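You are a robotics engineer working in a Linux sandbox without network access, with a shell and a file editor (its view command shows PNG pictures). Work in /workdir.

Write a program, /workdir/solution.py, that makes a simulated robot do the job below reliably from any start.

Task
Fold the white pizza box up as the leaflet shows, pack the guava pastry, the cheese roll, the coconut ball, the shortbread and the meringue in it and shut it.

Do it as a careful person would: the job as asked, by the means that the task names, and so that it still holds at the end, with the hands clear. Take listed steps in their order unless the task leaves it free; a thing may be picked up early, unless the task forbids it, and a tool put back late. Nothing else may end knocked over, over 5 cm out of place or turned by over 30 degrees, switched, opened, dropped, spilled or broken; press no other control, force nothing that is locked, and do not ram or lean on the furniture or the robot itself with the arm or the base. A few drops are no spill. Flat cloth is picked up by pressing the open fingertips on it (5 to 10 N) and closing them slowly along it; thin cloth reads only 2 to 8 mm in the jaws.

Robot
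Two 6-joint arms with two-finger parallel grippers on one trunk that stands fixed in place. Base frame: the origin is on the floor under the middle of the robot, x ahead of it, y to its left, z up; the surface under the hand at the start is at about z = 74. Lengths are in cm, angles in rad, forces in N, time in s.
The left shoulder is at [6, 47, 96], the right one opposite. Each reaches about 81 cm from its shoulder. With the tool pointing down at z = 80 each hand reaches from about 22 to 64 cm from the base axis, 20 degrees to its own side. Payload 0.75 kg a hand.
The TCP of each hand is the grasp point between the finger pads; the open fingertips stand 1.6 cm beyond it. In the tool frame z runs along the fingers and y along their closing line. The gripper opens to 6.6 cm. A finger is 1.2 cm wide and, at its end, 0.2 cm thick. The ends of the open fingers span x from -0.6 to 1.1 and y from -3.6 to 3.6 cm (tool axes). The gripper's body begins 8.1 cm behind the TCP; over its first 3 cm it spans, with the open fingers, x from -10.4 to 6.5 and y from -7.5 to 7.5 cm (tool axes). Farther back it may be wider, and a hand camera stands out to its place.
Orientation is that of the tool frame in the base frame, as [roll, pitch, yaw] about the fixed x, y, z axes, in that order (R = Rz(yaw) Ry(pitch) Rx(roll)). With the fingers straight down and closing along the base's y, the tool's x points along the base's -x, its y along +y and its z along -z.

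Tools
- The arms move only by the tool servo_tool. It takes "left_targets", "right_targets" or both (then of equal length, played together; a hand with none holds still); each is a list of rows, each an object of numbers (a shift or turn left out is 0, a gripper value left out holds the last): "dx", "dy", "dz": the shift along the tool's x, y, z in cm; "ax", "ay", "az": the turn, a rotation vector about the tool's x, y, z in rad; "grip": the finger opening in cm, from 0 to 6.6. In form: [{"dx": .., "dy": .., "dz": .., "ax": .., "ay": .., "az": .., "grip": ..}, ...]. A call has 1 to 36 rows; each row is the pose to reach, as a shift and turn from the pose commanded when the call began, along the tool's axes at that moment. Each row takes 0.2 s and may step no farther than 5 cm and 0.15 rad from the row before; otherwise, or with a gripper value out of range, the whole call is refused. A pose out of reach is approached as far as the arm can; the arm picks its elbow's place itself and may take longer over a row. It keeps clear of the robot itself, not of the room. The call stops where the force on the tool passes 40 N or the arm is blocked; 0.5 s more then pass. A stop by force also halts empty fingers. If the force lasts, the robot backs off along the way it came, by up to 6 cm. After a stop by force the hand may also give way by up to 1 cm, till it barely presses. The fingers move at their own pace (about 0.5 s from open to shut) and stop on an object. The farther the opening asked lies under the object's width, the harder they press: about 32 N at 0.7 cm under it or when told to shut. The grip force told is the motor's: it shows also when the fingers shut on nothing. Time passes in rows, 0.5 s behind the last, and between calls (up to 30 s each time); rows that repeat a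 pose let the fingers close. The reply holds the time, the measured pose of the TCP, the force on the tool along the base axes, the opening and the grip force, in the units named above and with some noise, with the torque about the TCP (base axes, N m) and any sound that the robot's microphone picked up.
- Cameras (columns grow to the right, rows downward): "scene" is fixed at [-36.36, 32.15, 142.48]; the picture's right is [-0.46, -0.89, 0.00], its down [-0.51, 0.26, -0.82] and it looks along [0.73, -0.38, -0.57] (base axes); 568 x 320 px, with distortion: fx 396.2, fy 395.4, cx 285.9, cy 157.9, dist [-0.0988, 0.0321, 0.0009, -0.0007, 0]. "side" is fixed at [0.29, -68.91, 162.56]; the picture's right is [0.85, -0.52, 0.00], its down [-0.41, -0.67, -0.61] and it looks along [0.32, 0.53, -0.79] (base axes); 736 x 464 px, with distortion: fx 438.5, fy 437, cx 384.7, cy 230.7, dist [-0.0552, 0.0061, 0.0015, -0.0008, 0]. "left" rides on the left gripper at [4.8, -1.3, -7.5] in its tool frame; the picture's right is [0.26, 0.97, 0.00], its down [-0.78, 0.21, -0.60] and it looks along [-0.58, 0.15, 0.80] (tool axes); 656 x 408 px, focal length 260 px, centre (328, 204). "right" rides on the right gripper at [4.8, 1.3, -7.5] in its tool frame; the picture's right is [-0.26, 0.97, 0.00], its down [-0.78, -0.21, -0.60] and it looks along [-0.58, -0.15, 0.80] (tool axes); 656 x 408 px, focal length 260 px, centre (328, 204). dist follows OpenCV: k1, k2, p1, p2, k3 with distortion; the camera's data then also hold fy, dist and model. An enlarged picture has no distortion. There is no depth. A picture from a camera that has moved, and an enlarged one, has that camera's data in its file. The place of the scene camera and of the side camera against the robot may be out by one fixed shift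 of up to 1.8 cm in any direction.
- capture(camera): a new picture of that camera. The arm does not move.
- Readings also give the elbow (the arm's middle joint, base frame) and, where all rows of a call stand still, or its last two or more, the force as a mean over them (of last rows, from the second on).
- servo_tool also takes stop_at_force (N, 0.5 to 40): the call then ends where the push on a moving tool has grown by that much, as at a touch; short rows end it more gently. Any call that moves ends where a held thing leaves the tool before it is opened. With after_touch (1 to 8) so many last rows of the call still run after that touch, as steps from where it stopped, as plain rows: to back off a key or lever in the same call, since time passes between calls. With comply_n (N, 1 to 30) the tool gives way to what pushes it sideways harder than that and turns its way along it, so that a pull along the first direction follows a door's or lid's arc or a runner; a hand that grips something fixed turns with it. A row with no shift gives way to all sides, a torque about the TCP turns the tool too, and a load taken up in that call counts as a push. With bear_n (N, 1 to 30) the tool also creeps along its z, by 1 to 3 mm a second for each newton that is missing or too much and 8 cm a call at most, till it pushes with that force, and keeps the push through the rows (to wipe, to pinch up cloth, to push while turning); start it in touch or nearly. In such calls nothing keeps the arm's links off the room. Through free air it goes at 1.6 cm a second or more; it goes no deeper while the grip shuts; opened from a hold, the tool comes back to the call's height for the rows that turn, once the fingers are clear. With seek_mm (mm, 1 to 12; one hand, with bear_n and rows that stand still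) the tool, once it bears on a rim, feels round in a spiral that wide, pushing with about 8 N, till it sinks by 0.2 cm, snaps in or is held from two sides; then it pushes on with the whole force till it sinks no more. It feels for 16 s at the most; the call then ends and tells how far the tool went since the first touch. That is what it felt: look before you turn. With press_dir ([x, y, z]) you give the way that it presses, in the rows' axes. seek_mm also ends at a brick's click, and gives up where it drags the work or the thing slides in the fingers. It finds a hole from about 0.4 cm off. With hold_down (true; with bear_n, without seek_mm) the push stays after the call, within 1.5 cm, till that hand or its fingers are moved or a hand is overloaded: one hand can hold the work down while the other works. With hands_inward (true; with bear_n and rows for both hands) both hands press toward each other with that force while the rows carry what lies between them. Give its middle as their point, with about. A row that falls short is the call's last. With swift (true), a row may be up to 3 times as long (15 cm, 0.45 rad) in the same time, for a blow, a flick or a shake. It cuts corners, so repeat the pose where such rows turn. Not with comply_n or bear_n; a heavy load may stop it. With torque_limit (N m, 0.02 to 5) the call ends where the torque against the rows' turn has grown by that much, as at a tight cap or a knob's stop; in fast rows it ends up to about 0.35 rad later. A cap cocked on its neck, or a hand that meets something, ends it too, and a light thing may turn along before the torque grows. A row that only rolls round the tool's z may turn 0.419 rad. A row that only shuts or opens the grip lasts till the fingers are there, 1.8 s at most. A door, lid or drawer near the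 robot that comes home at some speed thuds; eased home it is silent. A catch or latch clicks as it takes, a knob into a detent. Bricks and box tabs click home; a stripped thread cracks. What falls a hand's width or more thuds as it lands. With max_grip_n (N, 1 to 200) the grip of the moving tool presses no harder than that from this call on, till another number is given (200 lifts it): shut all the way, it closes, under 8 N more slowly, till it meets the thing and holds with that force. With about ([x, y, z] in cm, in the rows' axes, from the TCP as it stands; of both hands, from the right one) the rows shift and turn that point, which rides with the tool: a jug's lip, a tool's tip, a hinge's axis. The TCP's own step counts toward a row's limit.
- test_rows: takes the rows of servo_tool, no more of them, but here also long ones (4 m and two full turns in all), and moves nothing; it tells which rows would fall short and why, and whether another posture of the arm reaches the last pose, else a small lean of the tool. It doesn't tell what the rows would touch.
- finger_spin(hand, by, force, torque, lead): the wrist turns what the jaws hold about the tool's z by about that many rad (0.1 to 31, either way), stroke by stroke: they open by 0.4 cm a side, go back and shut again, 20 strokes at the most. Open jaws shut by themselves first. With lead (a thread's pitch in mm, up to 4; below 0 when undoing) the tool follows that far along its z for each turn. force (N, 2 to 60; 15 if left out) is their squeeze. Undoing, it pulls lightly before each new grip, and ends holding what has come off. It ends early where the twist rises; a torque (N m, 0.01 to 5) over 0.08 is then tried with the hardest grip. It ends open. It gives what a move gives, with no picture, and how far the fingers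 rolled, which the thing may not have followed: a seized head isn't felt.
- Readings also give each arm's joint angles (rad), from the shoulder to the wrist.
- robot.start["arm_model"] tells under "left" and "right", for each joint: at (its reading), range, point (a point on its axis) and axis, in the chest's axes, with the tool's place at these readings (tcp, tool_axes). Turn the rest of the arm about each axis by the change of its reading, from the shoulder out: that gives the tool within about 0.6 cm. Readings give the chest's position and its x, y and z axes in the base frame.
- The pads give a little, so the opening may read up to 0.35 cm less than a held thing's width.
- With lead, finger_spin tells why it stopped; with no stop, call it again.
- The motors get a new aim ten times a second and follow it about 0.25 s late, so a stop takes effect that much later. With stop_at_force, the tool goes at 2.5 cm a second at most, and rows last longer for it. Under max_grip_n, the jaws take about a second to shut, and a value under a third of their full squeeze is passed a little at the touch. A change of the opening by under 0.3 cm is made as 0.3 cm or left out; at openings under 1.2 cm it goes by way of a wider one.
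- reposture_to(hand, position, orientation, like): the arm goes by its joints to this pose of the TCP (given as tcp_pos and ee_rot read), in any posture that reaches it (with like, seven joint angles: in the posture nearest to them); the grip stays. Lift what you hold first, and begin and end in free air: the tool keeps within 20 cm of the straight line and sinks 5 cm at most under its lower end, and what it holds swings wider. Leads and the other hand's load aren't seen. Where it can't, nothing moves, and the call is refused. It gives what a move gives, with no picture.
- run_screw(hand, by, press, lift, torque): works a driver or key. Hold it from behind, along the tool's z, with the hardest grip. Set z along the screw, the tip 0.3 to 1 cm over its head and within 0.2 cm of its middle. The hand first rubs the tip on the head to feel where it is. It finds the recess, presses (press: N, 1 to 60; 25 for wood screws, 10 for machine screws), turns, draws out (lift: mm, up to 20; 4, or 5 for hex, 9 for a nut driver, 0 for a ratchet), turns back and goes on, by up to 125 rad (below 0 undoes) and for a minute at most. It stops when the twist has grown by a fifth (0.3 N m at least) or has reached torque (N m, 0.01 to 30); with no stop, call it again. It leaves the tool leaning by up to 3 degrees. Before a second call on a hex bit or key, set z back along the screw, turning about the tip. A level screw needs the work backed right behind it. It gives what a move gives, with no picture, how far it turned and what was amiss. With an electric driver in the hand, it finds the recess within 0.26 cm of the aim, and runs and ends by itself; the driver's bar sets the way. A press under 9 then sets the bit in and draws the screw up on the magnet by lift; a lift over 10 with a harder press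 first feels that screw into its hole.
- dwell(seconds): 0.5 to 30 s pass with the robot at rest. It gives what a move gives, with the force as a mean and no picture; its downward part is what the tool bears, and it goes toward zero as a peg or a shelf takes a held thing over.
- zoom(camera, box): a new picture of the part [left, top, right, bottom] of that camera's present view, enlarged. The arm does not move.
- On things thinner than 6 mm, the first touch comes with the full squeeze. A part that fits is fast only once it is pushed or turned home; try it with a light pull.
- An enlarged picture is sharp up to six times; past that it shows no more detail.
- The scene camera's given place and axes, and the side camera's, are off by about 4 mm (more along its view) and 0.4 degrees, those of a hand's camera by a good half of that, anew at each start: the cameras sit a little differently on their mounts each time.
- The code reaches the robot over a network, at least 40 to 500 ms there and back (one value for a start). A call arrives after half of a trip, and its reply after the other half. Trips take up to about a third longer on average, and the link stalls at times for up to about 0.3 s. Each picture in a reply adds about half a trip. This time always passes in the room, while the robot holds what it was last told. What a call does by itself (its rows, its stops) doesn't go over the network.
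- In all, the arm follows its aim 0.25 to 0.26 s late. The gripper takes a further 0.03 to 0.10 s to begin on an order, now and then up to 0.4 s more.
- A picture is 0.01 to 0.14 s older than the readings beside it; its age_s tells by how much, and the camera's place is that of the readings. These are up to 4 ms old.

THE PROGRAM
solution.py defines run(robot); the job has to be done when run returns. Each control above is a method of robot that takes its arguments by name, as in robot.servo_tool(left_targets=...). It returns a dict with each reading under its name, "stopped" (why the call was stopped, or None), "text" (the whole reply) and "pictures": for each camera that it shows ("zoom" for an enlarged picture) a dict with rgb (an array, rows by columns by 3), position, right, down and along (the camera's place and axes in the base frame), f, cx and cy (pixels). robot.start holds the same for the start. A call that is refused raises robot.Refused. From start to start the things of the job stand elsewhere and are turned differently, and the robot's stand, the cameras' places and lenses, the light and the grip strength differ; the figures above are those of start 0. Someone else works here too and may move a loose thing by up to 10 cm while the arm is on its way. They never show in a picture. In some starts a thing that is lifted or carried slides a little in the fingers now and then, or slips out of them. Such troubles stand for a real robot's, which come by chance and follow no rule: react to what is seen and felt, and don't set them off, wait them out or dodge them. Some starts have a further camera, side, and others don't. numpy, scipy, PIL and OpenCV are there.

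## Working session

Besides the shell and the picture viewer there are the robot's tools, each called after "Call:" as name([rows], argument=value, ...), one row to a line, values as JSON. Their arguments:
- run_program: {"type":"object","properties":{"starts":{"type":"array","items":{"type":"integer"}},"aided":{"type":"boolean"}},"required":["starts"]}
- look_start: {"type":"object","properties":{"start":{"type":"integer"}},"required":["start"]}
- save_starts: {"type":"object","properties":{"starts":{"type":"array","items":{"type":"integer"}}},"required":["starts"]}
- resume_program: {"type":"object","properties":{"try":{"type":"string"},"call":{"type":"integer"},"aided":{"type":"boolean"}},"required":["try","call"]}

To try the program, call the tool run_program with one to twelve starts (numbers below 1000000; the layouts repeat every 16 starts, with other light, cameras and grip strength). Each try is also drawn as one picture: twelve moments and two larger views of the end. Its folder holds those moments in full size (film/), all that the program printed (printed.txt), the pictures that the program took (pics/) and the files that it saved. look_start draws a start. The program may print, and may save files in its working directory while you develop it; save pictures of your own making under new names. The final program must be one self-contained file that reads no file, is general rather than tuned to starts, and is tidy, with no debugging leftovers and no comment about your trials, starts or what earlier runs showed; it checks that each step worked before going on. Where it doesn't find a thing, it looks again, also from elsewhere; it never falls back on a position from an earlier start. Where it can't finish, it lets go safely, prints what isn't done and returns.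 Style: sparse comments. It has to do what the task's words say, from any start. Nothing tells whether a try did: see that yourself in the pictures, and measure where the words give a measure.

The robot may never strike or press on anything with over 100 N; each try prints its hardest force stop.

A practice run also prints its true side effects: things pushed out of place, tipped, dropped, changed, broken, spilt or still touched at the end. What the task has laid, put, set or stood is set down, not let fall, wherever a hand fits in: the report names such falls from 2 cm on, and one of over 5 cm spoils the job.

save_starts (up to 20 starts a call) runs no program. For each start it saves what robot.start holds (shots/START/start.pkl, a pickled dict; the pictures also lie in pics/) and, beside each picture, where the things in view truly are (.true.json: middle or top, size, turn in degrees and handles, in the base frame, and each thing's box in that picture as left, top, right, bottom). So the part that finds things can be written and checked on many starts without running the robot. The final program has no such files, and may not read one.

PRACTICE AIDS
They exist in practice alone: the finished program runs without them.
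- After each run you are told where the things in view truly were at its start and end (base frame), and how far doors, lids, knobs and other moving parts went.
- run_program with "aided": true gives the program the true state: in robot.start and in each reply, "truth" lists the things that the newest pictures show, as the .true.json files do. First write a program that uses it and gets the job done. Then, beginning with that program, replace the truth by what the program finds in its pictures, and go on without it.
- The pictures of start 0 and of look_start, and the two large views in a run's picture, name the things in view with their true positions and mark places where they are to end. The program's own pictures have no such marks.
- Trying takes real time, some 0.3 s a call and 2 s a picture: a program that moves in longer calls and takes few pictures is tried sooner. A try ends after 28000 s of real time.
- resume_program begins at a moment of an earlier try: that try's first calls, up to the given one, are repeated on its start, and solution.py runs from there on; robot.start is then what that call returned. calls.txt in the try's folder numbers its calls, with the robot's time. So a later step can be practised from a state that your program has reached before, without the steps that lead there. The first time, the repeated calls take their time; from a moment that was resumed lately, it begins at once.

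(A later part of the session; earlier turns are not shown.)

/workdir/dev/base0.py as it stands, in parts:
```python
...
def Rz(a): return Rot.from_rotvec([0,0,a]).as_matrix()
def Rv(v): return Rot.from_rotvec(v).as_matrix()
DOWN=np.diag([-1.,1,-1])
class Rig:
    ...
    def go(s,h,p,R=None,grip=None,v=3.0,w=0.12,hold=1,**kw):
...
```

View /workdir/v.png

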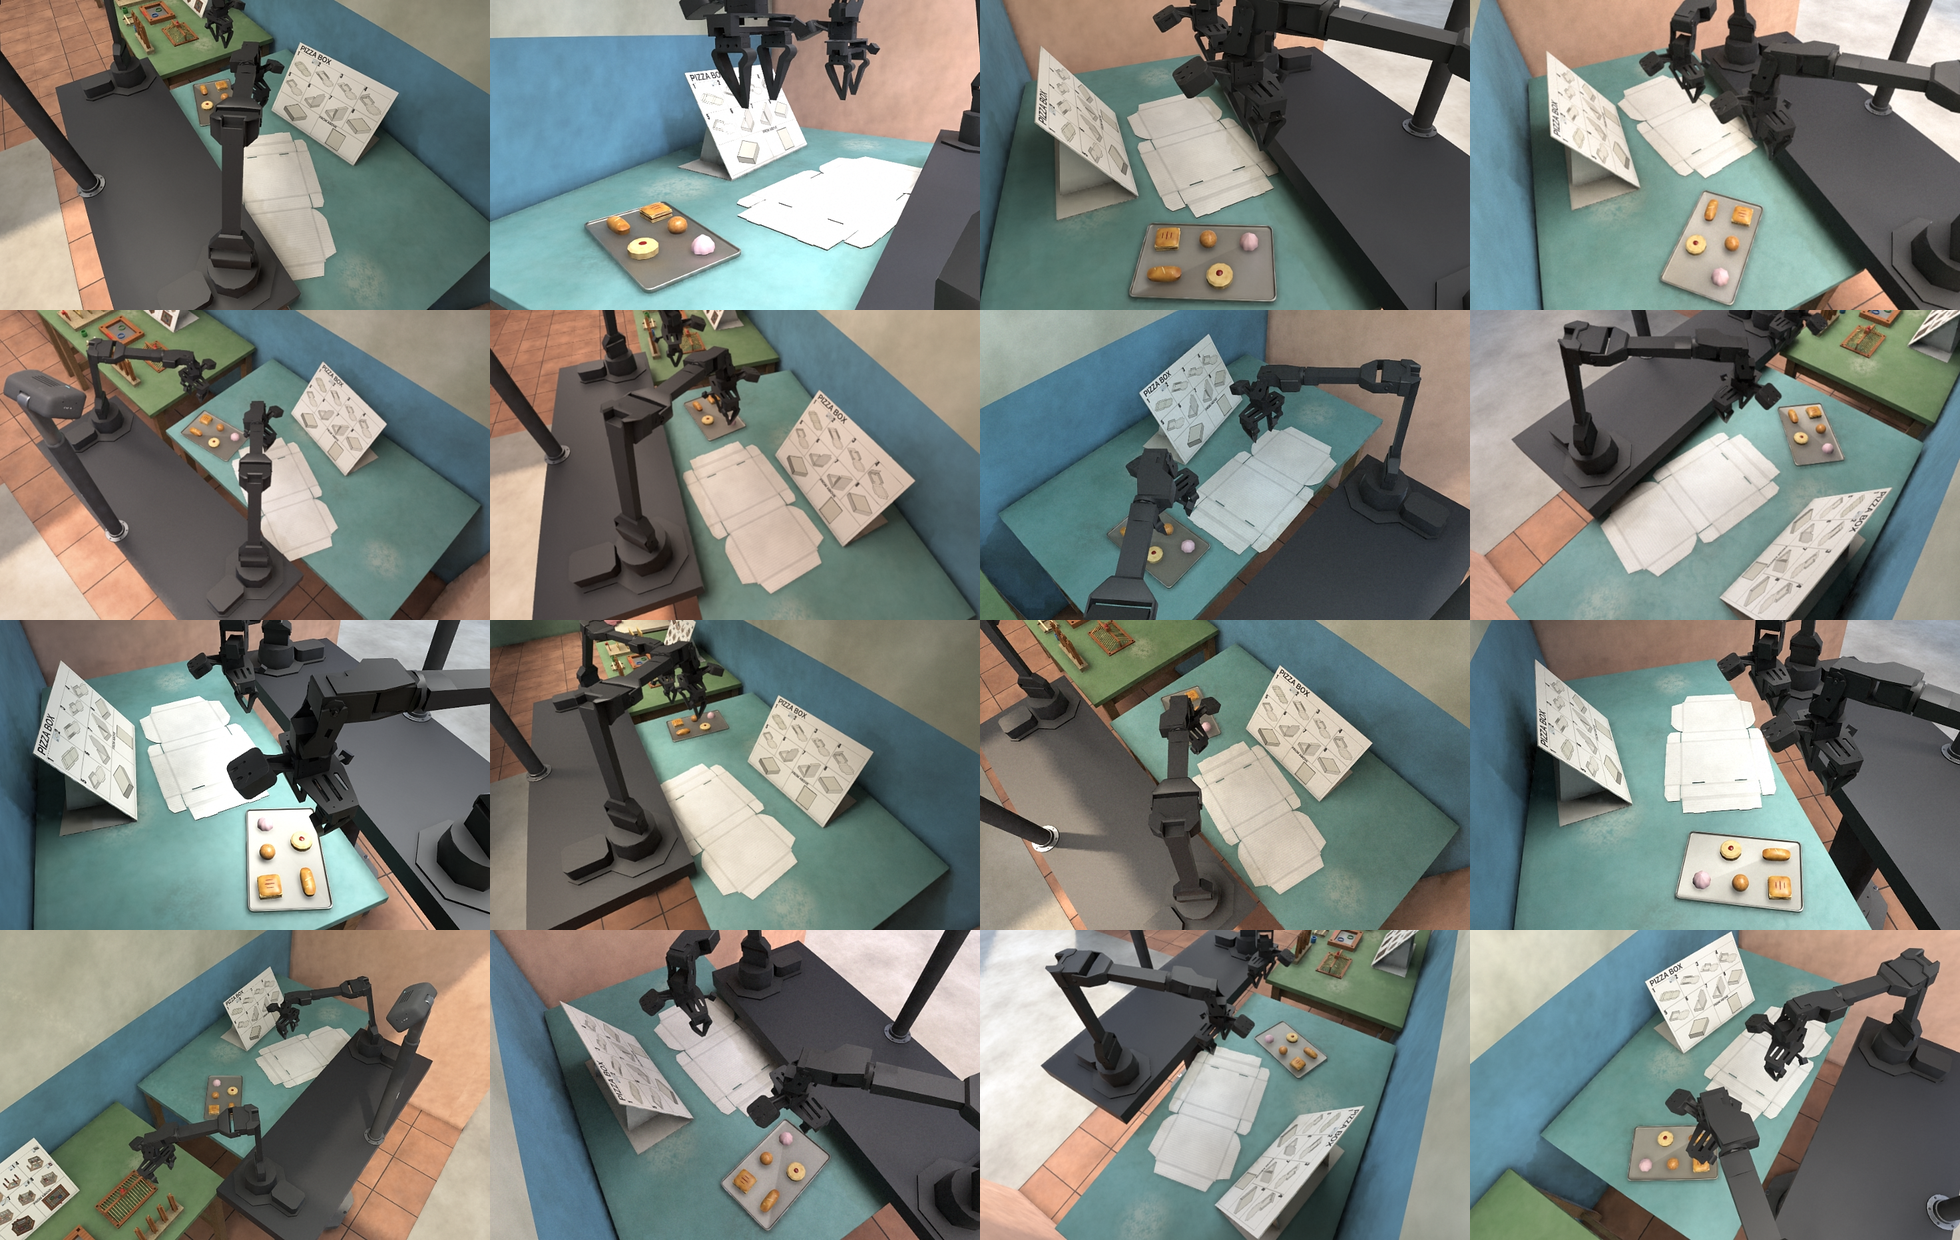

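```bash
cd /workdir; cat > dev/util.py <<'E'
import json,glob,pickle
import numpy as np, cv2
from PIL import Image
def project(pic,P):
    d=np.asarray(P,float)-np.asarray(pic['position'])
    z=d@np.asarray(pic['along']); z=np.where(z>1e-3,z,1e-3)
    x=d@np.asarray(pic['right'])/z; y=d@np.asarray(pic['down'])/z
    if pic.get('dist') is not None:
        k1,k2,p1,p2,k3=pic['dist']; r=np.minimum(x*x+y*y,2.5); g=1+k1*r+k2*r*r+k3*r**3
        x,y=x*g+2*p1*x*y+p2*(r+2*x*x), y*g+p1*(r+2*y*y)+2*p2*x*y
    return np.stack([pic['cx']+pic['f']*x,pic['cy']+pic.get('fy',pic['f'])*y],-1)
def truth(s):
    T={}
    for f in glob.glob(f'/workdir/shots/{s}/pics/*.true.json'):
        for t in json.load(open(f))['things']: T[t['name']]=t
    return T
def start(s): return pickle.load(open(f'/workdir/shots/{s}/start.pkl','rb'))
def loadpic(base):
    p=json.load(open(base+'.json')); p={k:(np.array(v) if isinstance(v,list) else v) for k,v in p.items()}
    p['rgb']=np.array(Image.open(base+'.png').convert('RGB')); return p
def boxpose(T):
    b=T['white pizza box']; 
    return np.array(b['centre'][:2]),np.radians(b['yaw']-180)
def rectify(pic,c,th,xr,yr,res,z=74.3,off=-0.5):
    # picture: columns = -Y (box), rows = -X (box)
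    X,Y=np.meshgrid(np.arange(xr[1],xr[0],-res),np.arange(yr[1],yr[0],-res),indexing='ij')
    P=np.stack([c[0]+X*np.cos(th)-Y*np.sin(th),c[1]+X*np.sin(th)+Y*np.cos(th),X*0+z],-1)
    uv=(project(pic,P)+off).astype(np.float32)
    return cv2.remap(pic['rgb'],uv[...,0],uv[...,1],cv2.INTER_CUBIC)
E
python3 - <<'E'
import sys; sys.path.insert(0,'dev')
from util import *
rows=[]
ims=[]
for s in range(16):
    T=truth(s); d=start(s); c,th=boxpose(T)
    cam='side' if s in(0,2,3,5,6,7,8,9,10,11,13,14) else 'scene'
    im=rectify(d['pictures'][cam],c,th,(-30,50),(-65,65),0.28).copy()
    def px(X,Y): return (int((65-Y)/0.28),int((50-X)/0.28))
    def w2b(x,y):
        v=np.array([x,y])-c; return v[0]*np.cos(th)+v[1]*np.sin(th),-v[0]*np.sin(th)+v[1]*np.cos(th)
    cv2.line(im,px(*w2b(16,60)),px(*w2b(16,-60)),(255,0,0),1)
    cv2.rectangle(im,px(11.15,9.65),px(-11.15,-9.65),(255,0,255),1)
    cv2.putText(im,str(s),(5,20),0,0.7,(255,255,0),2)
    ims.append(im)
Image.fromarray(np.vstack([np.hstack(ims[i*4:i*4+4]) for i in range(4)])).save('v.png')
E
```

```text
(no output)
```

View /workdir/v.png

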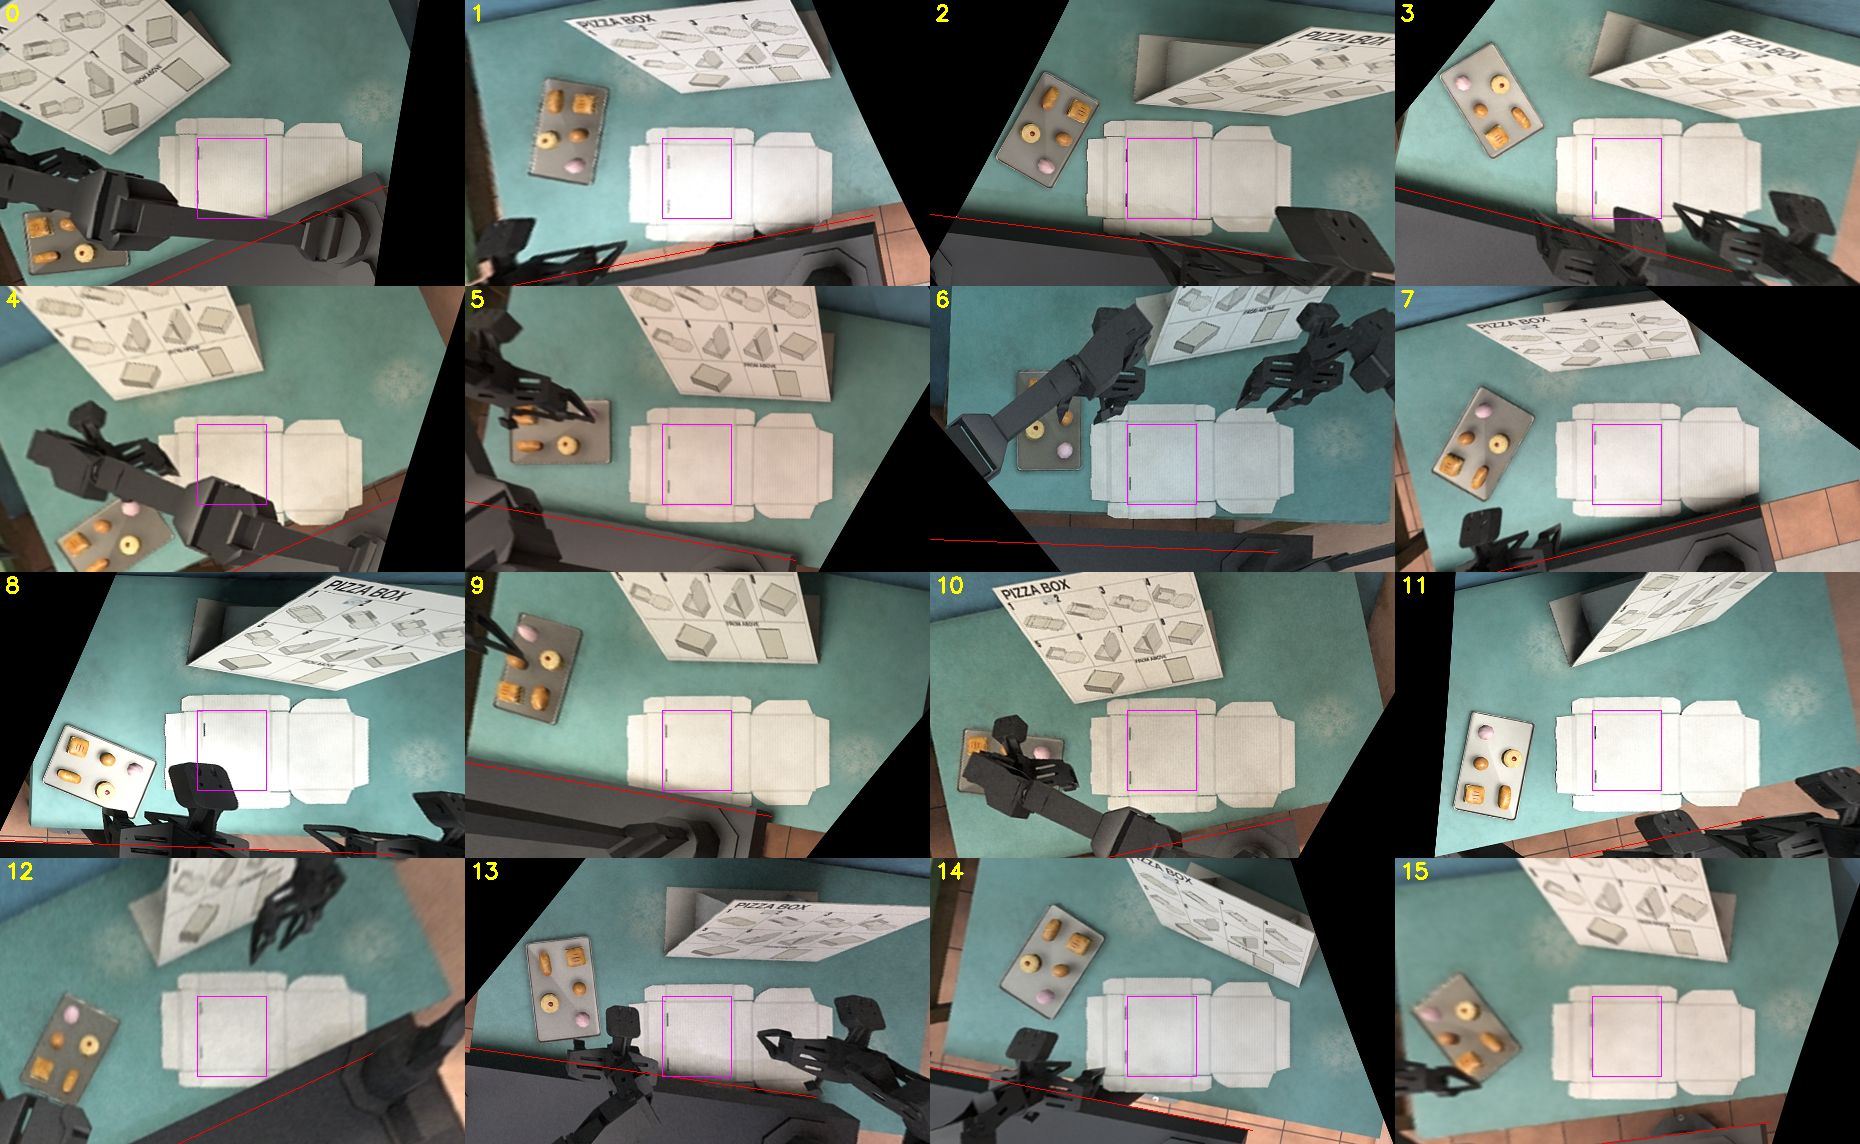

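```bash
cd /workdir; python3 - <<'E'
import sys; sys.path.insert(0,'dev')
from util import *
acc={}
for s in range(16):
    T=truth(s); c,th=boxpose(T)
    a=np.array(T['white pizza box inner wall']['centre'][:2])-np.array(T['white pizza box back wall']['centre'][:2]) if 'white pizza box inner wall' in T else None
    if a is not None: th=np.arctan2(a[1],a[0])-np.pi/2
    R=np.array([[np.cos(th),np.sin(th)],[-np.sin(th),np.cos(th)]])
    for n,t in T.items():
        if 'pivot' in t:
            for k in('centre','pivot'): acc.setdefault((n,k),[]).append(R@(np.array(t[k][:2])-c))
            if 'handles' in t: acc.setdefault((n,'h'),[]).append(R@(np.array(t['handles'][0][:2])-c))
    acc.setdefault(('inside','c'),[]).append(R@(np.array(T['white pizza box inside']['top'][:2])-c))
for k,v in sorted(acc.items()): print(k,np.mean(v,0).round(2),np.std(v,0).round(2),len(v))
E
cat dev/base0.py > solution.py; cat >> solution.py <<'E'
def run(robot):
    g=Rig(robot)
    g.go('right',[30,-62,115],DOWN@Rv([0,0.,0]))
    g.go('left',[30,30,110],DOWN@Rv([0,0.,0]))
    p=robot.capture(camera='scene')['pictures']['scene']
    for x in (235,305):
        for y in (45,85,125,165):
            robot.zoom(camera='scene',box=[x,y,x+95,y+53])
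    try:
        import sys; sys.path.insert(0,'/workdir/dev'); import util; print('import ok')
    except Exception as e: print(e)
E
```

```text
('inside', 'c') [-0.   -0.18] [0.04 0.05] 16
('white pizza box back wall', 'centre') [  0.   -12.08] [0.04 0.04] 16
('white pizza box back wall', 'pivot') [ 0.01 -9.66] [0.05 0.05] 16
('white pizza box front wall', 'centre') [-0.   12.08] [0.04 0.05] 16
('white pizza box front wall', 'pivot') [-0.    9.65] [0.04 0.04] 16
('white pizza box inner wall', 'centre') [-0.   17.49] [0.03 0.03] 15
('white pizza box inner wall', 'h') [-0.02 19.07] [0.05 0.05] 15
('white pizza box inner wall', 'pivot') [-1.000e-02  1.514e+01] [0.06 0.04] 15
('white pizza box left back ear', 'centre') [ 13.6  -11.97] [0.05 0.05] 5
('white pizza box left back ear', 'h') [ 12.64 -14.03] [0.07 0.06] 5
('white pizza box left back ear', 'pivot') [13.66 -9.26] [0.04 0.04] 5
('white pizza box left front ear', 'centre') [13.56 12.26] [0.04 0.05] 15
('white pizza box left front ear', 'h') [12.58 14.52] [0.06 0.04] 15
('white pizza box left front ear', 'pivot') [13.63  9.32] [0.03 0.05] 15
('white pizza box left side', 'centre') [1.356e+01 1.000e-02] [0.04 0.06] 13
('white pizza box left side', 'pivot') [11.17  0.  ] [0.04 0.05] 13
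('white pizza box lid', 'centre') [  0.18 -23.62] [0. 0.] 1
('white pizza box lid', 'pivot') [  0.1  -14.41] [0. 0.] 1
('white pizza box right back ear', 'centre') [-13.53 -12.04] [0.05 0.06] 7
('white pizza box right back ear', 'h') [-13.12 -14.1 ] [0.06 0.06] 7
('white pizza box right back ear', 'pivot') [-13.62  -9.34] [0.04 0.05] 7
('white pizza box right front ear', 'centre') [-13.57  12.22] [0.05 0.03] 12
('white pizza box right front ear', 'h') [-13.15  14.51] [0.06 0.05] 12
('white pizza box right front ear', 'pivot') [-13.62   9.31] [0.04 0.03] 12
('white pizza box right side', 'centre') [-13.56  -0.02] [0.04 0.04] 14
('white pizza box right side', 'pivot') [-1.115e+01 -1.000e-02] [0.04 0.05] 14
('white pizza box wall top', 'centre') [-1.000e-02  1.481e+01] [0.05 0.03] 16
('white pizza box wall top', 'pivot') [-1.000e-02  1.445e+01] [0.04 0.04] 16
```

Call:
run_program(starts=[14])

```text
start 14: the program ran to its end; ended at 7 s after 11 calls; force stops 0; side effects: none; picture: runs/004_start14/film.png
truly, at the start (base frame, cm): white pizza box middle [37.0, -30.1, 74.1], turned -169.0 degrees; guava pastry middle [57.9, -4.5, 75.4], turned 72.0 degrees; white pizza box inside top [37.1, -30.2, 74.3], turned -169.0 degrees; cheese roll middle [60.2, 3.6, 75.5], turned 72.0 degrees; coconut ball middle [49.8, -1.2, 75.8], turned 67.0 degrees; shortbread middle [50.1, 7.7, 75.3], turned 67.0 degrees; meringue middle [41.7, 2.0, 75.9], turned 69.0 degrees; white pizza box front wall middle [34.7, -18.2, 74.1], turned to -0.0 degrees (shut 90.0, open 0.0); white pizza box back wall middle [39.3, -41.9, 74.1], turned to -0.0 degrees (shut 90.0, open 0.0); white pizza box left side middle [50.3, -27.5, 74.1], turned to 0.0 degrees (shut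 90.0, open 0.0); white pizza box right side middle [23.7, -32.7, 74.1], turned to 0.0 degrees (shut 90.0, open 0.0); white pizza box wall top middle [34.2, -15.5, 74.1], turned to -0.0 degrees (shut 90.0, open 0.0); baking sheet middle [51.4, 2.7, 74.4], turned 68.0 degrees; white pizza box inner wall middle [33.7, -12.9, 74.1], turned to 0.0 degrees (shut 90.0, open 0.0); white pizza box left back ear middle [52.6, -39.3, 74.1], turned to 0.0 degrees (shut 90.0, open 0.0); white pizza box left front ear middle [48.0, -15.4, 74.1], turned to -0.0 degrees (shut 90.0, open 0.0)
truly, at the end (base frame, cm): white pizza box middle [37.0, -30.1, 74.1], turned -169.0 degrees; guava pastry middle [57.9, -4.5, 75.4], turned 72.0 degrees; white pizza box inside top [37.1, -30.2, 74.3], turned -169.0 degrees; cheese roll middle [60.2, 3.6, 75.5], turned 72.0 degrees; coconut ball middle [49.8, -1.2, 75.8], turned 67.0 degrees; shortbread middle [50.1, 7.7, 75.3], turned 67.0 degrees; meringue middle [41.7, 2.0, 75.9], turned 69.0 degrees; white pizza box right lid wing middle [29.3, -56.0, 74.1], turned to 0.0 degrees (shut 90.0, open 0.0); white pizza box lid flap middle [43.7, -64.2, 74.1], turned to 0.0 degrees (shut 90.0, open 0.0); white pizza box lid middle [41.6, -53.2, 74.1], turned to 0.0 degrees (shut 90.0, open 0.0); white pizza box right back ear middle [26.0, -44.5, 74.1], turned to 0.0 degrees (shut 90.0, open 0.0)
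truly, parts that move: white pizza box front wall turns from 90 (shut) to 0 (open) degrees: -0 at the start, -0 to -0 on the way, -0 at the end; white pizza box back wall turns from 90 (shut) to 0 (open) degrees: -0 at the start, -0 to -0 on the way, -0 at the end; white pizza box left side turns from 90 (shut) to 0 (open) degrees: 0 at the start, 0 to 0 on the way, 0 at the end; white pizza box right side turns from 90 (shut) to 0 (open) degrees: 0 at the start, 0 to 0 on the way, 0 at the end; white pizza box wall top turns from 90 (shut) to 0 (open) degrees: -0 at the start, -0 to -0 on the way, -0 at the end; white pizza box inner wall turns from 90 (shut) to 0 (open) degrees: 0 at the start, 0 to 0 on the way, 0 at the end; white pizza box left back ear turns from 90 (shut) to 0 (open) degrees: 0 at the start, 0 to 0 on the way, 0 at the end; white pizza box left front ear turns from 90 (shut) to 0 (open) degrees: -0 at the start, -0 to -0 on the way, -0 at the end
right cmd [ 30. -62. 115.] err [-0.23 -0.02 -0.38] [ 1.2  0.1 -0.2] F [-3.1, 2.4, -4.1] None
left cmd [ 30.  30. 110.] err [ 0.06 -0.07 -0.01] [-0.5  0.1  0.1] F [4.5, -3.4, 2.6] None
import ok
```

```bash
cd /workdir; python3 - <<'E'
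import sys; sys.path.insert(0,'dev')
from util import *
T=truth(14); c,th=boxpose(T)
a=np.array([33.7,-12.9])-np.array([43.7,-64.2]); th=np.arctan2(a[1],a[0])-np.pi/2; print(np.degrees(th))
res=0.035; xr=(-19,19); yr=(-40,23)
acc=0;w=0
for f in sorted(glob.glob('runs/004_start14/pics/*zoom.png')):
    p=loadpic(f[:-4]); im=rectify(p,c,th,xr,yr,res).astype(float)
    q=dict(p); m=np.zeros_like(p['rgb']); m[3:-3,3:-3]=255; q['rgb']=m
    m=(rectify(q,c,th,xr,yr,res)>250).astype(float)
    acc=acc+im*m; w=w+m
im=(acc/np.maximum(w,1)).astype(np.uint8)
np.save('dev/mosaic.npy',im)
im=im.copy()
for X in range(-15,20,5): cv2.line(im,(0,int((xr[1]-X)/res)),(20,int((xr[1]-X)/res)),(255,0,0),1); cv2.putText(im,str(X),(22,int((xr[1]-X)/res)),0,0.5,(255,0,0))
for Y in range(-35,25,5): cv2.line(im,(int((yr[1]-Y)/res),0),(int((yr[1]-Y)/res),20),(255,0,0),1); cv2.putText(im,str(Y),(int((yr[1]-Y)/res),34),0,0.5,(255,0,0))
Image.fromarray(im).save('v.png'); print(im.shape)
E
```

```text
11.030443083475474
(1086, 1800, 3)
```

View /workdir/v.png

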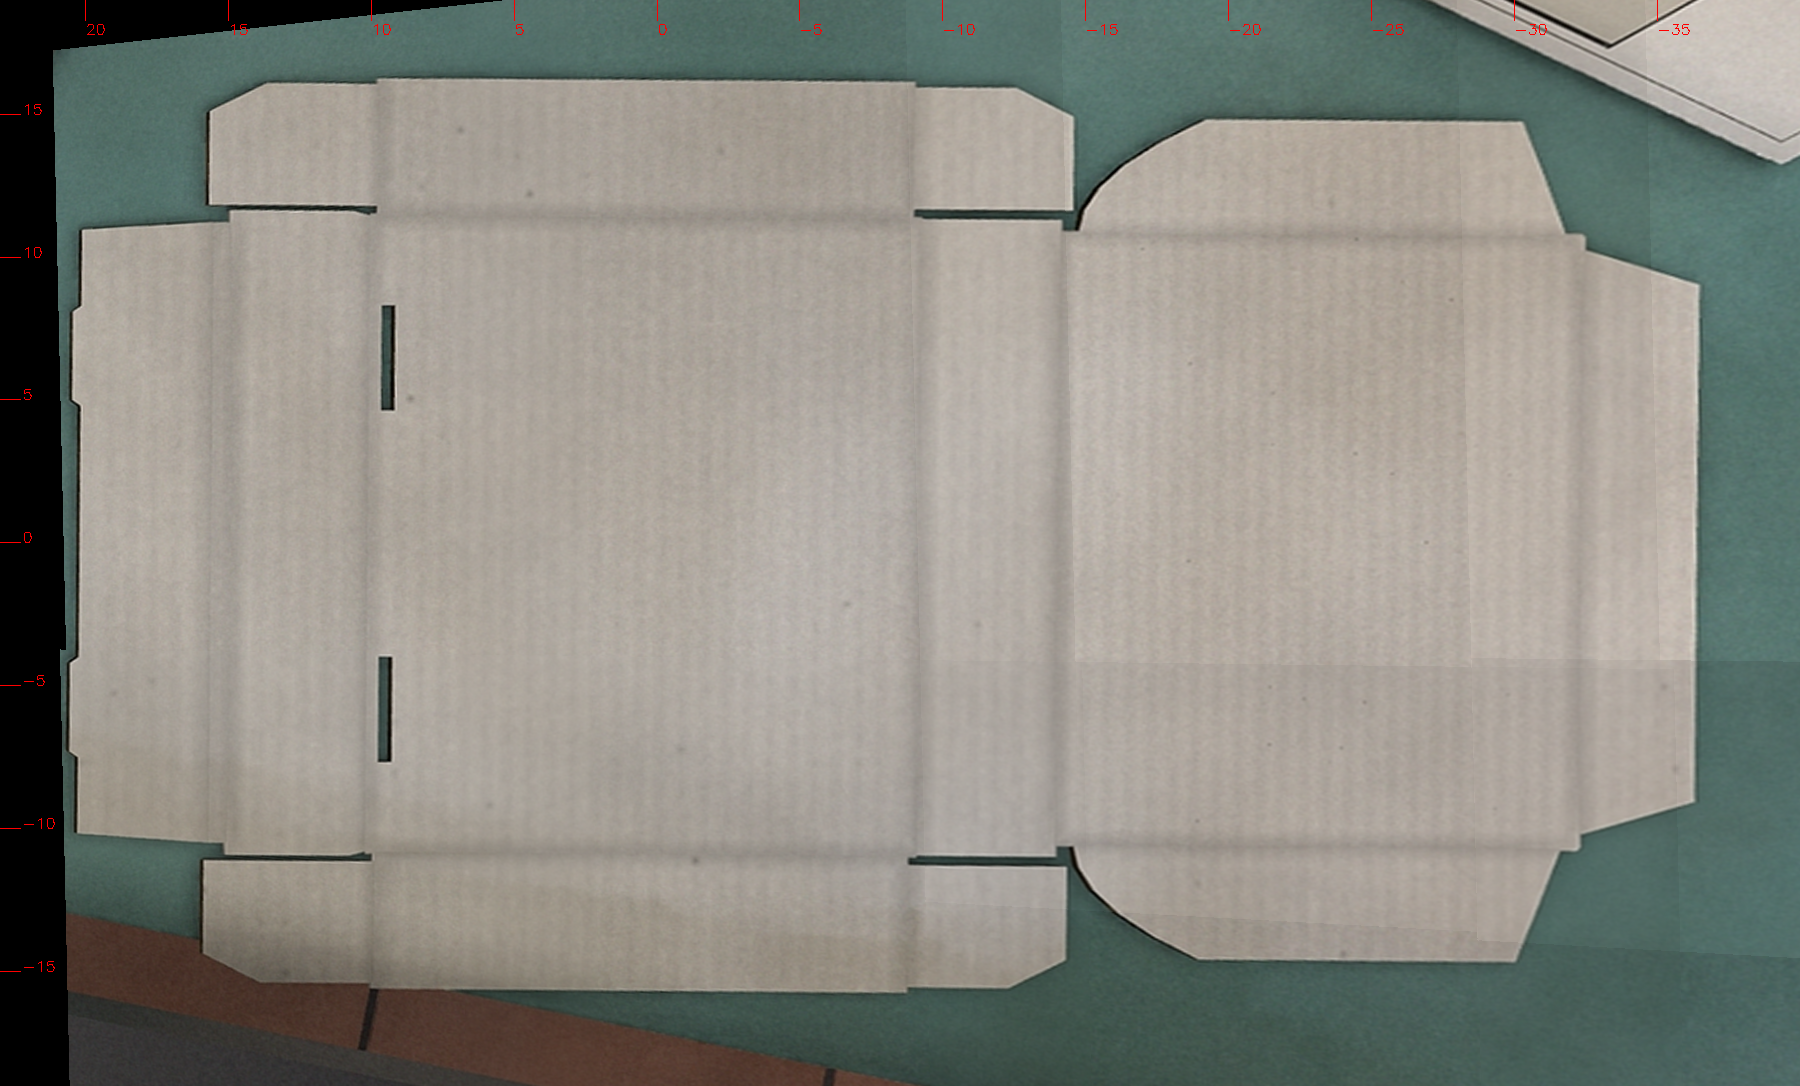

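```bash
cd /workdir; cat > dev/model.py <<'E'
import numpy as np
import cv2
from scipy.spatial.transform import Rotation as Rot

THICK = 0.28
UP = np.array([0.0, 0.0, 1.0])


def rv(v):
    return Rot.from_rotvec(v).as_matrix()


def rvec(R):
    return Rot.from_matrix(R).as_rotvec()


def frame(R=np.eye(3), p=(0, 0, 0)):
    T = np.eye(4)
    T[:3, :3], T[:3, 3] = R, p
    return T


def apply(T, P):
    return np.asarray(P, float) @ T[:3, :3].T + T[:3, 3]


def turn_about(point, vec):
    R = rv(vec)
    return frame(R, np.asarray(point, float) - R @ np.asarray(point, float))


def both(half):
    return half + [(-x, y) for x, y in half[::-1]]


def make_panels():
    """name: (parent, point on the crease, way the panel lies from it, flat outline)"""
    p = {
        'base': (None, (0, 0), (0, 1), both([(11.15, -9.65), (11.15, 9.65)])),
        'front': ('base', (0, 9.65), (0, 1), both([(11.25, 9.65), (11.25, 14.45)])),
        'top': ('front', (0, 14.45), (0, 1), both([(10.87, 14.45), (10.85, 15.14)])),
        'inner': ('top', (0, 15.14), (0, 1), both([(10.85, 15.14), (10.55, 19.72)])),
        'back': ('base', (0, -9.65), (0, -1), both([(11.15, -14.45), (11.15, -9.65)])),
        'lid': ('back', (0, -14.45), (0, -1), both([(10.7, -32.78), (10.7, -14.45)])),
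        'flap': ('lid', (0, -32.78), (0, -1), both([(9.03, -36.9), (10.22, -32.78)])),
    }
    wing = [(10.7, -32.22), (14.7, -30.7), (14.7, -19.55), (13.95, -18.0), (13.1, -16.75),
            (12.25, -15.85), (11.45, -15.3), (10.7, -15.12)]
    front_ear = [(11.45, 9.32), (15.73, 9.32), (15.73, 13.27), (14.7, 15.3), (11.45, 15.3)]
    back_ear = [(11.45, -14.95), (14.75, -14.95), (15.73, -12.95), (15.73, -9.32), (11.45, -9.32)]
    side = [(11.15, -9.38), (15.95, -9.38), (15.95, 9.38), (11.15, 9.38)]
    for s, n in ((1, '+'), (-1, '-')):
        def put(poly):
            return [(s * x, y) for x, y in poly[::s]]
        p['side' + n] = ('base', (s * 11.15, 0), (s, 0), put(side))
        p['fear' + n] = ('side' + n, (s * 13.6, 9.32), (0, 1), put(front_ear))
        p['bear' + n] = ('side' + n, (s * 13.6, -9.32), (0, -1), put(back_ear))
        p['wing' + n] = ('lid', (s * 10.65, -23.6), (s, 0), put(wing))
    return p


PANELS = make_panels()
SLOTS = [[(s * x, y) for x, y in [(4.34, 8.75), (4.34, 9.2), (7.96, 9.2), (7.96, 8.75)][::s]]
         for s in (1, -1)]


def panel_frames(folds):
    """Where each panel's flat coordinates lie in the box frame, for folds in degrees."""
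    F = {'base': frame(p=(0, 0, THICK / 2))}
    for name, (parent, point, way, _) in PANELS.items():
        if parent:
            axis = np.array([way[1], -way[0], 0.0]) * np.radians(folds.get(name, 0.0))
            F[name] = F[parent] @ turn_about((*point, 0), axis)
    return F


def make_prisms():
    out = {}
    for name, (_, _, _, poly) in PANELS.items():
        a = np.array(poly)
        d = np.roll(a, -1, 0) - a
        n = np.c_[d[:, 1], -d[:, 0], 0 * d[:, 0]] / np.linalg.norm(d, axis=1)[:, None]
        out[name] = (np.vstack([UP, -UP, n]), np.r_[THICK / 2, THICK / 2, (n[:, :2] * a).sum(1)])
    return out


PRISMS = make_prisms()


def cast(F, eye, rays):
    """Depth, panel number and face normal where each ray meets the box."""
    depth = np.full(len(rays), np.inf)
    which = np.full(len(rays), -1)
    face = np.zeros(len(rays), int)
    normal = np.zeros((len(rays), 3))
    for k, (name, (n, d)) in enumerate(PRISMS.items()):
        n = n @ F[name][:3, :3].T
        gap = d + n @ (F[name][:3, 3] - eye)
        rate = rays @ n.T
        t = gap / np.where(abs(rate) < 1e-9, 1e-9, rate)
        entry = np.where(rate < 0, t, -np.inf)
        near, far = entry.max(1), np.where(rate >= 0, t, np.inf).min(1)
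        hit = (near < far) & (near > 0) & (near < depth)
        depth[hit], which[hit], face[hit] = near[hit], k, entry.argmax(1)[hit]
        normal[hit] = n[face[hit]]
    return depth, which, face, normal


def make_samples(step=0.45):
    names, pts, outs, slot = [], [], [], []
    polys = [(n, v[3], False) for n, v in PANELS.items()] + [('base', s, True) for s in SLOTS]
    for name, poly, is_slot in polys:
        a = np.array(poly)
        for p, q in zip(a, np.roll(a, -1, 0)):
            length = np.linalg.norm(q - p)
            n = max(1, int(length / step))
            for u in (np.arange(n) + 0.5) / n:
                names.append(name)
                pts.append([*(p + u * (q - p)), 0])
                outs.append([(q - p)[1] / length, -(q - p)[0] / length, 0])
                slot.append(is_slot)
    index = np.array([list(PANELS).index(n) for n in names])
    return index, np.array(pts), np.array(outs), np.array(slot)


S_PANEL, S_POINT, S_OUT, S_SLOT = make_samples()


class View:
    """A picture with its camera; pose is the camera's frame (right, down, along)."""

    def __init__(self, pic):
        self.rgb = np.asarray(pic['rgb'])
        self.h, self.w = self.rgb.shape[:2]
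        self.K = np.array([[pic['f'], 0, pic['cx'] - 0.5],
                           [0, pic.get('fy', pic['f']), pic['cy'] - 0.5], [0, 0, 1.0]])
        self.dist = np.array(pic['dist'] if pic.get('dist') is not None else np.zeros(5), float)
        axes = np.c_[pic['right'], pic['down'], pic['along']]
        self.pose = frame(Rot.from_matrix(axes).as_matrix(), pic['position'])

    def project(self, pose, P):
        Q = (np.asarray(P, float) - pose[:3, 3]) @ pose[:3, :3]
        z = np.maximum(Q[..., 2], 1e-3)
        x, y = Q[..., 0] / z, Q[..., 1] / z
        k1, k2, p1, p2, k3 = self.dist
        r = np.minimum(x * x + y * y, 2.0)
        g = 1 + r * (k1 + r * (k2 + r * k3))
        x, y = x * g + 2 * p1 * x * y + p2 * (r + 2 * x * x), y * g + p1 * (r + 2 * y * y) + 2 * p2 * x * y
        return np.stack([self.K[0, 2] + self.K[0, 0] * x, self.K[1, 2] + self.K[1, 1] * y], -1)

    def rays(self, pose, uv):
        xy = cv2.undistortPoints(np.asarray(uv, float).reshape(-1, 1, 2), self.K, self.dist)[:, 0]
        d = np.c_[xy, np.ones(len(xy))] @ pose[:3, :3].T
        return d / np.linalg.norm(d, axis=1)[:, None]

    def inside(self, uv, margin=2):
        return ((uv[..., 0] >= margin) & (uv[..., 0] < self.w - 1 - margin)
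                & (uv[..., 1] >= margin) & (uv[..., 1] < self.h - 1 - margin))


def place_samples(F, index, local):
    M = np.array([F[n] for n in PANELS])[index]
    return np.einsum('nij,nj->ni', M[:, :3, :3], local) + M[:, :3, 3]


def visible_edges(view, pose, folds):
    """Edge points of the faces that the camera sees: panel, flat place, pixel, normal, kind."""
    F = panel_frames(folds)
    eye = pose[:3, 3]
    facing = np.array([np.sign((eye - F[n][:3, 3]) @ F[n][:3, 2]) for n in PANELS])
    local = S_POINT + np.outer(facing[S_PANEL], UP) * THICK / 2
    P = place_samples(F, S_PANEL, local)
    uv = view.project(pose, P)
    along = view.project(pose, place_samples(F, S_PANEL, local + 0.05 * np.cross(UP, S_OUT))) - uv
    out = view.project(pose, place_samples(F, S_PANEL, local + 0.05 * S_OUT)) - uv
    n = np.c_[along[:, 1], -along[:, 0]] / (np.linalg.norm(along, axis=1)[:, None] + 1e-9)
    n *= np.sign((n * out).sum(1))[:, None]
    keep = np.flatnonzero(view.inside(uv) & ((P - eye) @ pose[:3, 2] > 2))
    if not len(keep):
        return S_PANEL[keep], local[keep], uv[keep], n[keep], keep
    _, which, face, normal = cast(F, eye, view.rays(pose, uv[keep] - 1.2 * n[keep]))
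    d1, _, face1, normal1 = cast(F, eye, view.rays(pose, uv[keep] + 1.2 * n[keep]))
    d2, _, _, _ = cast(F, eye, view.rays(pose, uv[keep] + (2 + view.K[0, 0] * THICK / np.linalg.norm(P[keep] - eye, axis=1))[:, None] * n[keep]))
    own = (which == S_PANEL[keep]) & (face < 2)
    behind = d1 - np.linalg.norm(P[keep] - eye, axis=1)
    free = np.isinf(d1) | ((face1 >= 2) & np.isinf(d2)) | S_SLOT[keep]
    step = (behind > 1.0) | (face1 >= 2)
    bend = (normal * normal1).sum(1) < 0.8
    kind = np.where(free, 0, np.where(step, 1, np.where(bend, 2, -1)))
    ok = own & (kind >= 0)
    keep = keep[ok]
    return S_PANEL[keep], local[keep], uv[keep], n[keep], kind[ok]
E
cat > dev/fit0.py <<'E'
from model import *
def sample(img,uv):
    uv=uv.astype(np.float32)
    return cv2.remap(img,uv[...,0],uv[...,1],cv2.INTER_LINEAR,borderMode=cv2.BORDER_REPLICATE)
def fit_pose(view,pose0,centre,folds={},sig=(1.0,0.07),ranges=(28,20,14,9,6,4,3,3)):
    rgb=cv2.GaussianBlur(view.rgb.astype(np.float32),(0,0),0.7)
    white=rgb.min(2); top=np.percentile(white,97)
    white=white/top; dark=(rgb.max(2)/top).astype(np.float32)
    x=np.zeros(6); prior=1/np.r_[[sig[0]]*3,[sig[1]]*3]
    P=lambda x: frame(p=x[:3])@turn_about(centre,x[3:])@pose0
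    F=panel_frames(folds)
    for rng in ranges:
        idx,loc,uv,n,kind=visible_edges(view,P(x),folds)
        s=np.arange(-rng-3,rng+3.01,0.5)
        pts=uv[:,None]+s[None,:,None]*n[:,None]
        w=sample(white,pts); dk=sample(dark,pts)
        g=(w[:,4:-8]-w[:,8:-4]); ss=s[6:-6]
        ok=(dk[:,12:]>0.27)&(w[:,:-12]>0.5)&view.inside(pts[:,6:-6])
        g=np.where(ok,g,0)
        k=(g*np.exp(-0.5*(ss/(rng*1.0))**2)).argmax(1); k=np.clip(k,1,len(ss)-2); r=np.arange(len(k))
        a,b,c=g[r,k-1],g[r,k],g[r,k+1]
        off=ss[k]+0.5*np.clip(0.5*(a-c)/np.minimum(a-2*b+c,-1e-6),-1,1)
        good=(b>0.1)&(kind==0)&(b>=a)&(b>=c)
        tgt=(uv+off[:,None]*n)[good]; nn=n[good]; X=place_samples(F,idx[good],loc[good])
        res=lambda x:((view.project(P(x),X)-tgt)*nn).sum(1)
        for it in range(4):
            e=res(x); J=np.stack([(res(x+1e-4*np.eye(6)[i])-e)/1e-4 for i in range(6)],1)
            sc=max(0.7,rng/4); wt=1/(1+(e/sc)**2)/sc**2*0.3
            H=J.T@(J*wt[:,None])+np.diag(prior**2)
            x=x-np.linalg.solve(H,J.T@(wt*e)+prior**2*x)
    e=res(x)
    return P(x),x,np.sqrt(np.diag(np.linalg.inv(H))),(abs(e)<1.2).sum(),len(e),np.median(abs(e))
def draw(view,pose,folds={},k=1):
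    im=cv2.resize(view.rgb,None,fx=k,fy=k,interpolation=cv2.INTER_CUBIC)
    idx,loc,uv,n,kind=visible_edges(view,pose,folds)
    for p,c in zip(uv,kind): cv2.circle(im,(int((p[0]+.5)*k*8-4),int((p[1]+.5)*k*8-4)),6,[(255,0,0),(0,0,255),(255,0,255)][c],-1,cv2.LINE_AA,3)
    return im
E
cat > solution.py <<'E'
import sys; sys.path.insert(0,'/workdir/dev')
from base0 import *
def run(robot):
    g=Rig(robot); log=[]
    T={t['name']:t for t in robot.start['truth']}; b=T['white pizza box']; c=np.array(b['centre']); th=np.radians(b['yaw']-180); c[2]=74
    B=Rz(th)
    def shot(p,yaw,tilt,grip=6.6):
        R=B@Rv(tilt)@Rz(yaw)@DOWN
        g.go('right',c+B@np.array(p),R,grip=grip,hold=3)
        r=robot.capture(camera='right')
        log.append((dict(g.last,truth=None),r['pictures']['right'],g.cmd['right']))
    h=np.pi/2
    shot([0,0,20],0,[0,0,0])
    shot([5,0,8],0,[0,0,0])
    shot([-8,0,8],0,[0,0,0])
    shot([0,0,20],h,[0,0,0])
    shot([13,0,12],h,[0,0,0])
    shot([13,0,4],h,[0,0,0])
    shot([13,0,4],h,[0,-0.4,0])
    shot([0,10,8],h,[0,0,0])
    shot([0,10,8],h,[0.5,0,0])
    shot([-12,0,4],h,[0,0,0])
    shot([-12,0,4],h,[0,0.4,0])
    shot([0,-22,8],h,[0,0,0])
    shot([0,0,20],0,[0,0,0])
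    shot([0,0,12],-h,[0,0,0])
    shot([13,0,4],-h,[0,0,0])
    shot([0,0,20],0,[0,0,0],0)
    pickle.dump((log,b,robot.start['arm_model']),open('log.pkl','wb'))
E
```

```text
(no output)
```

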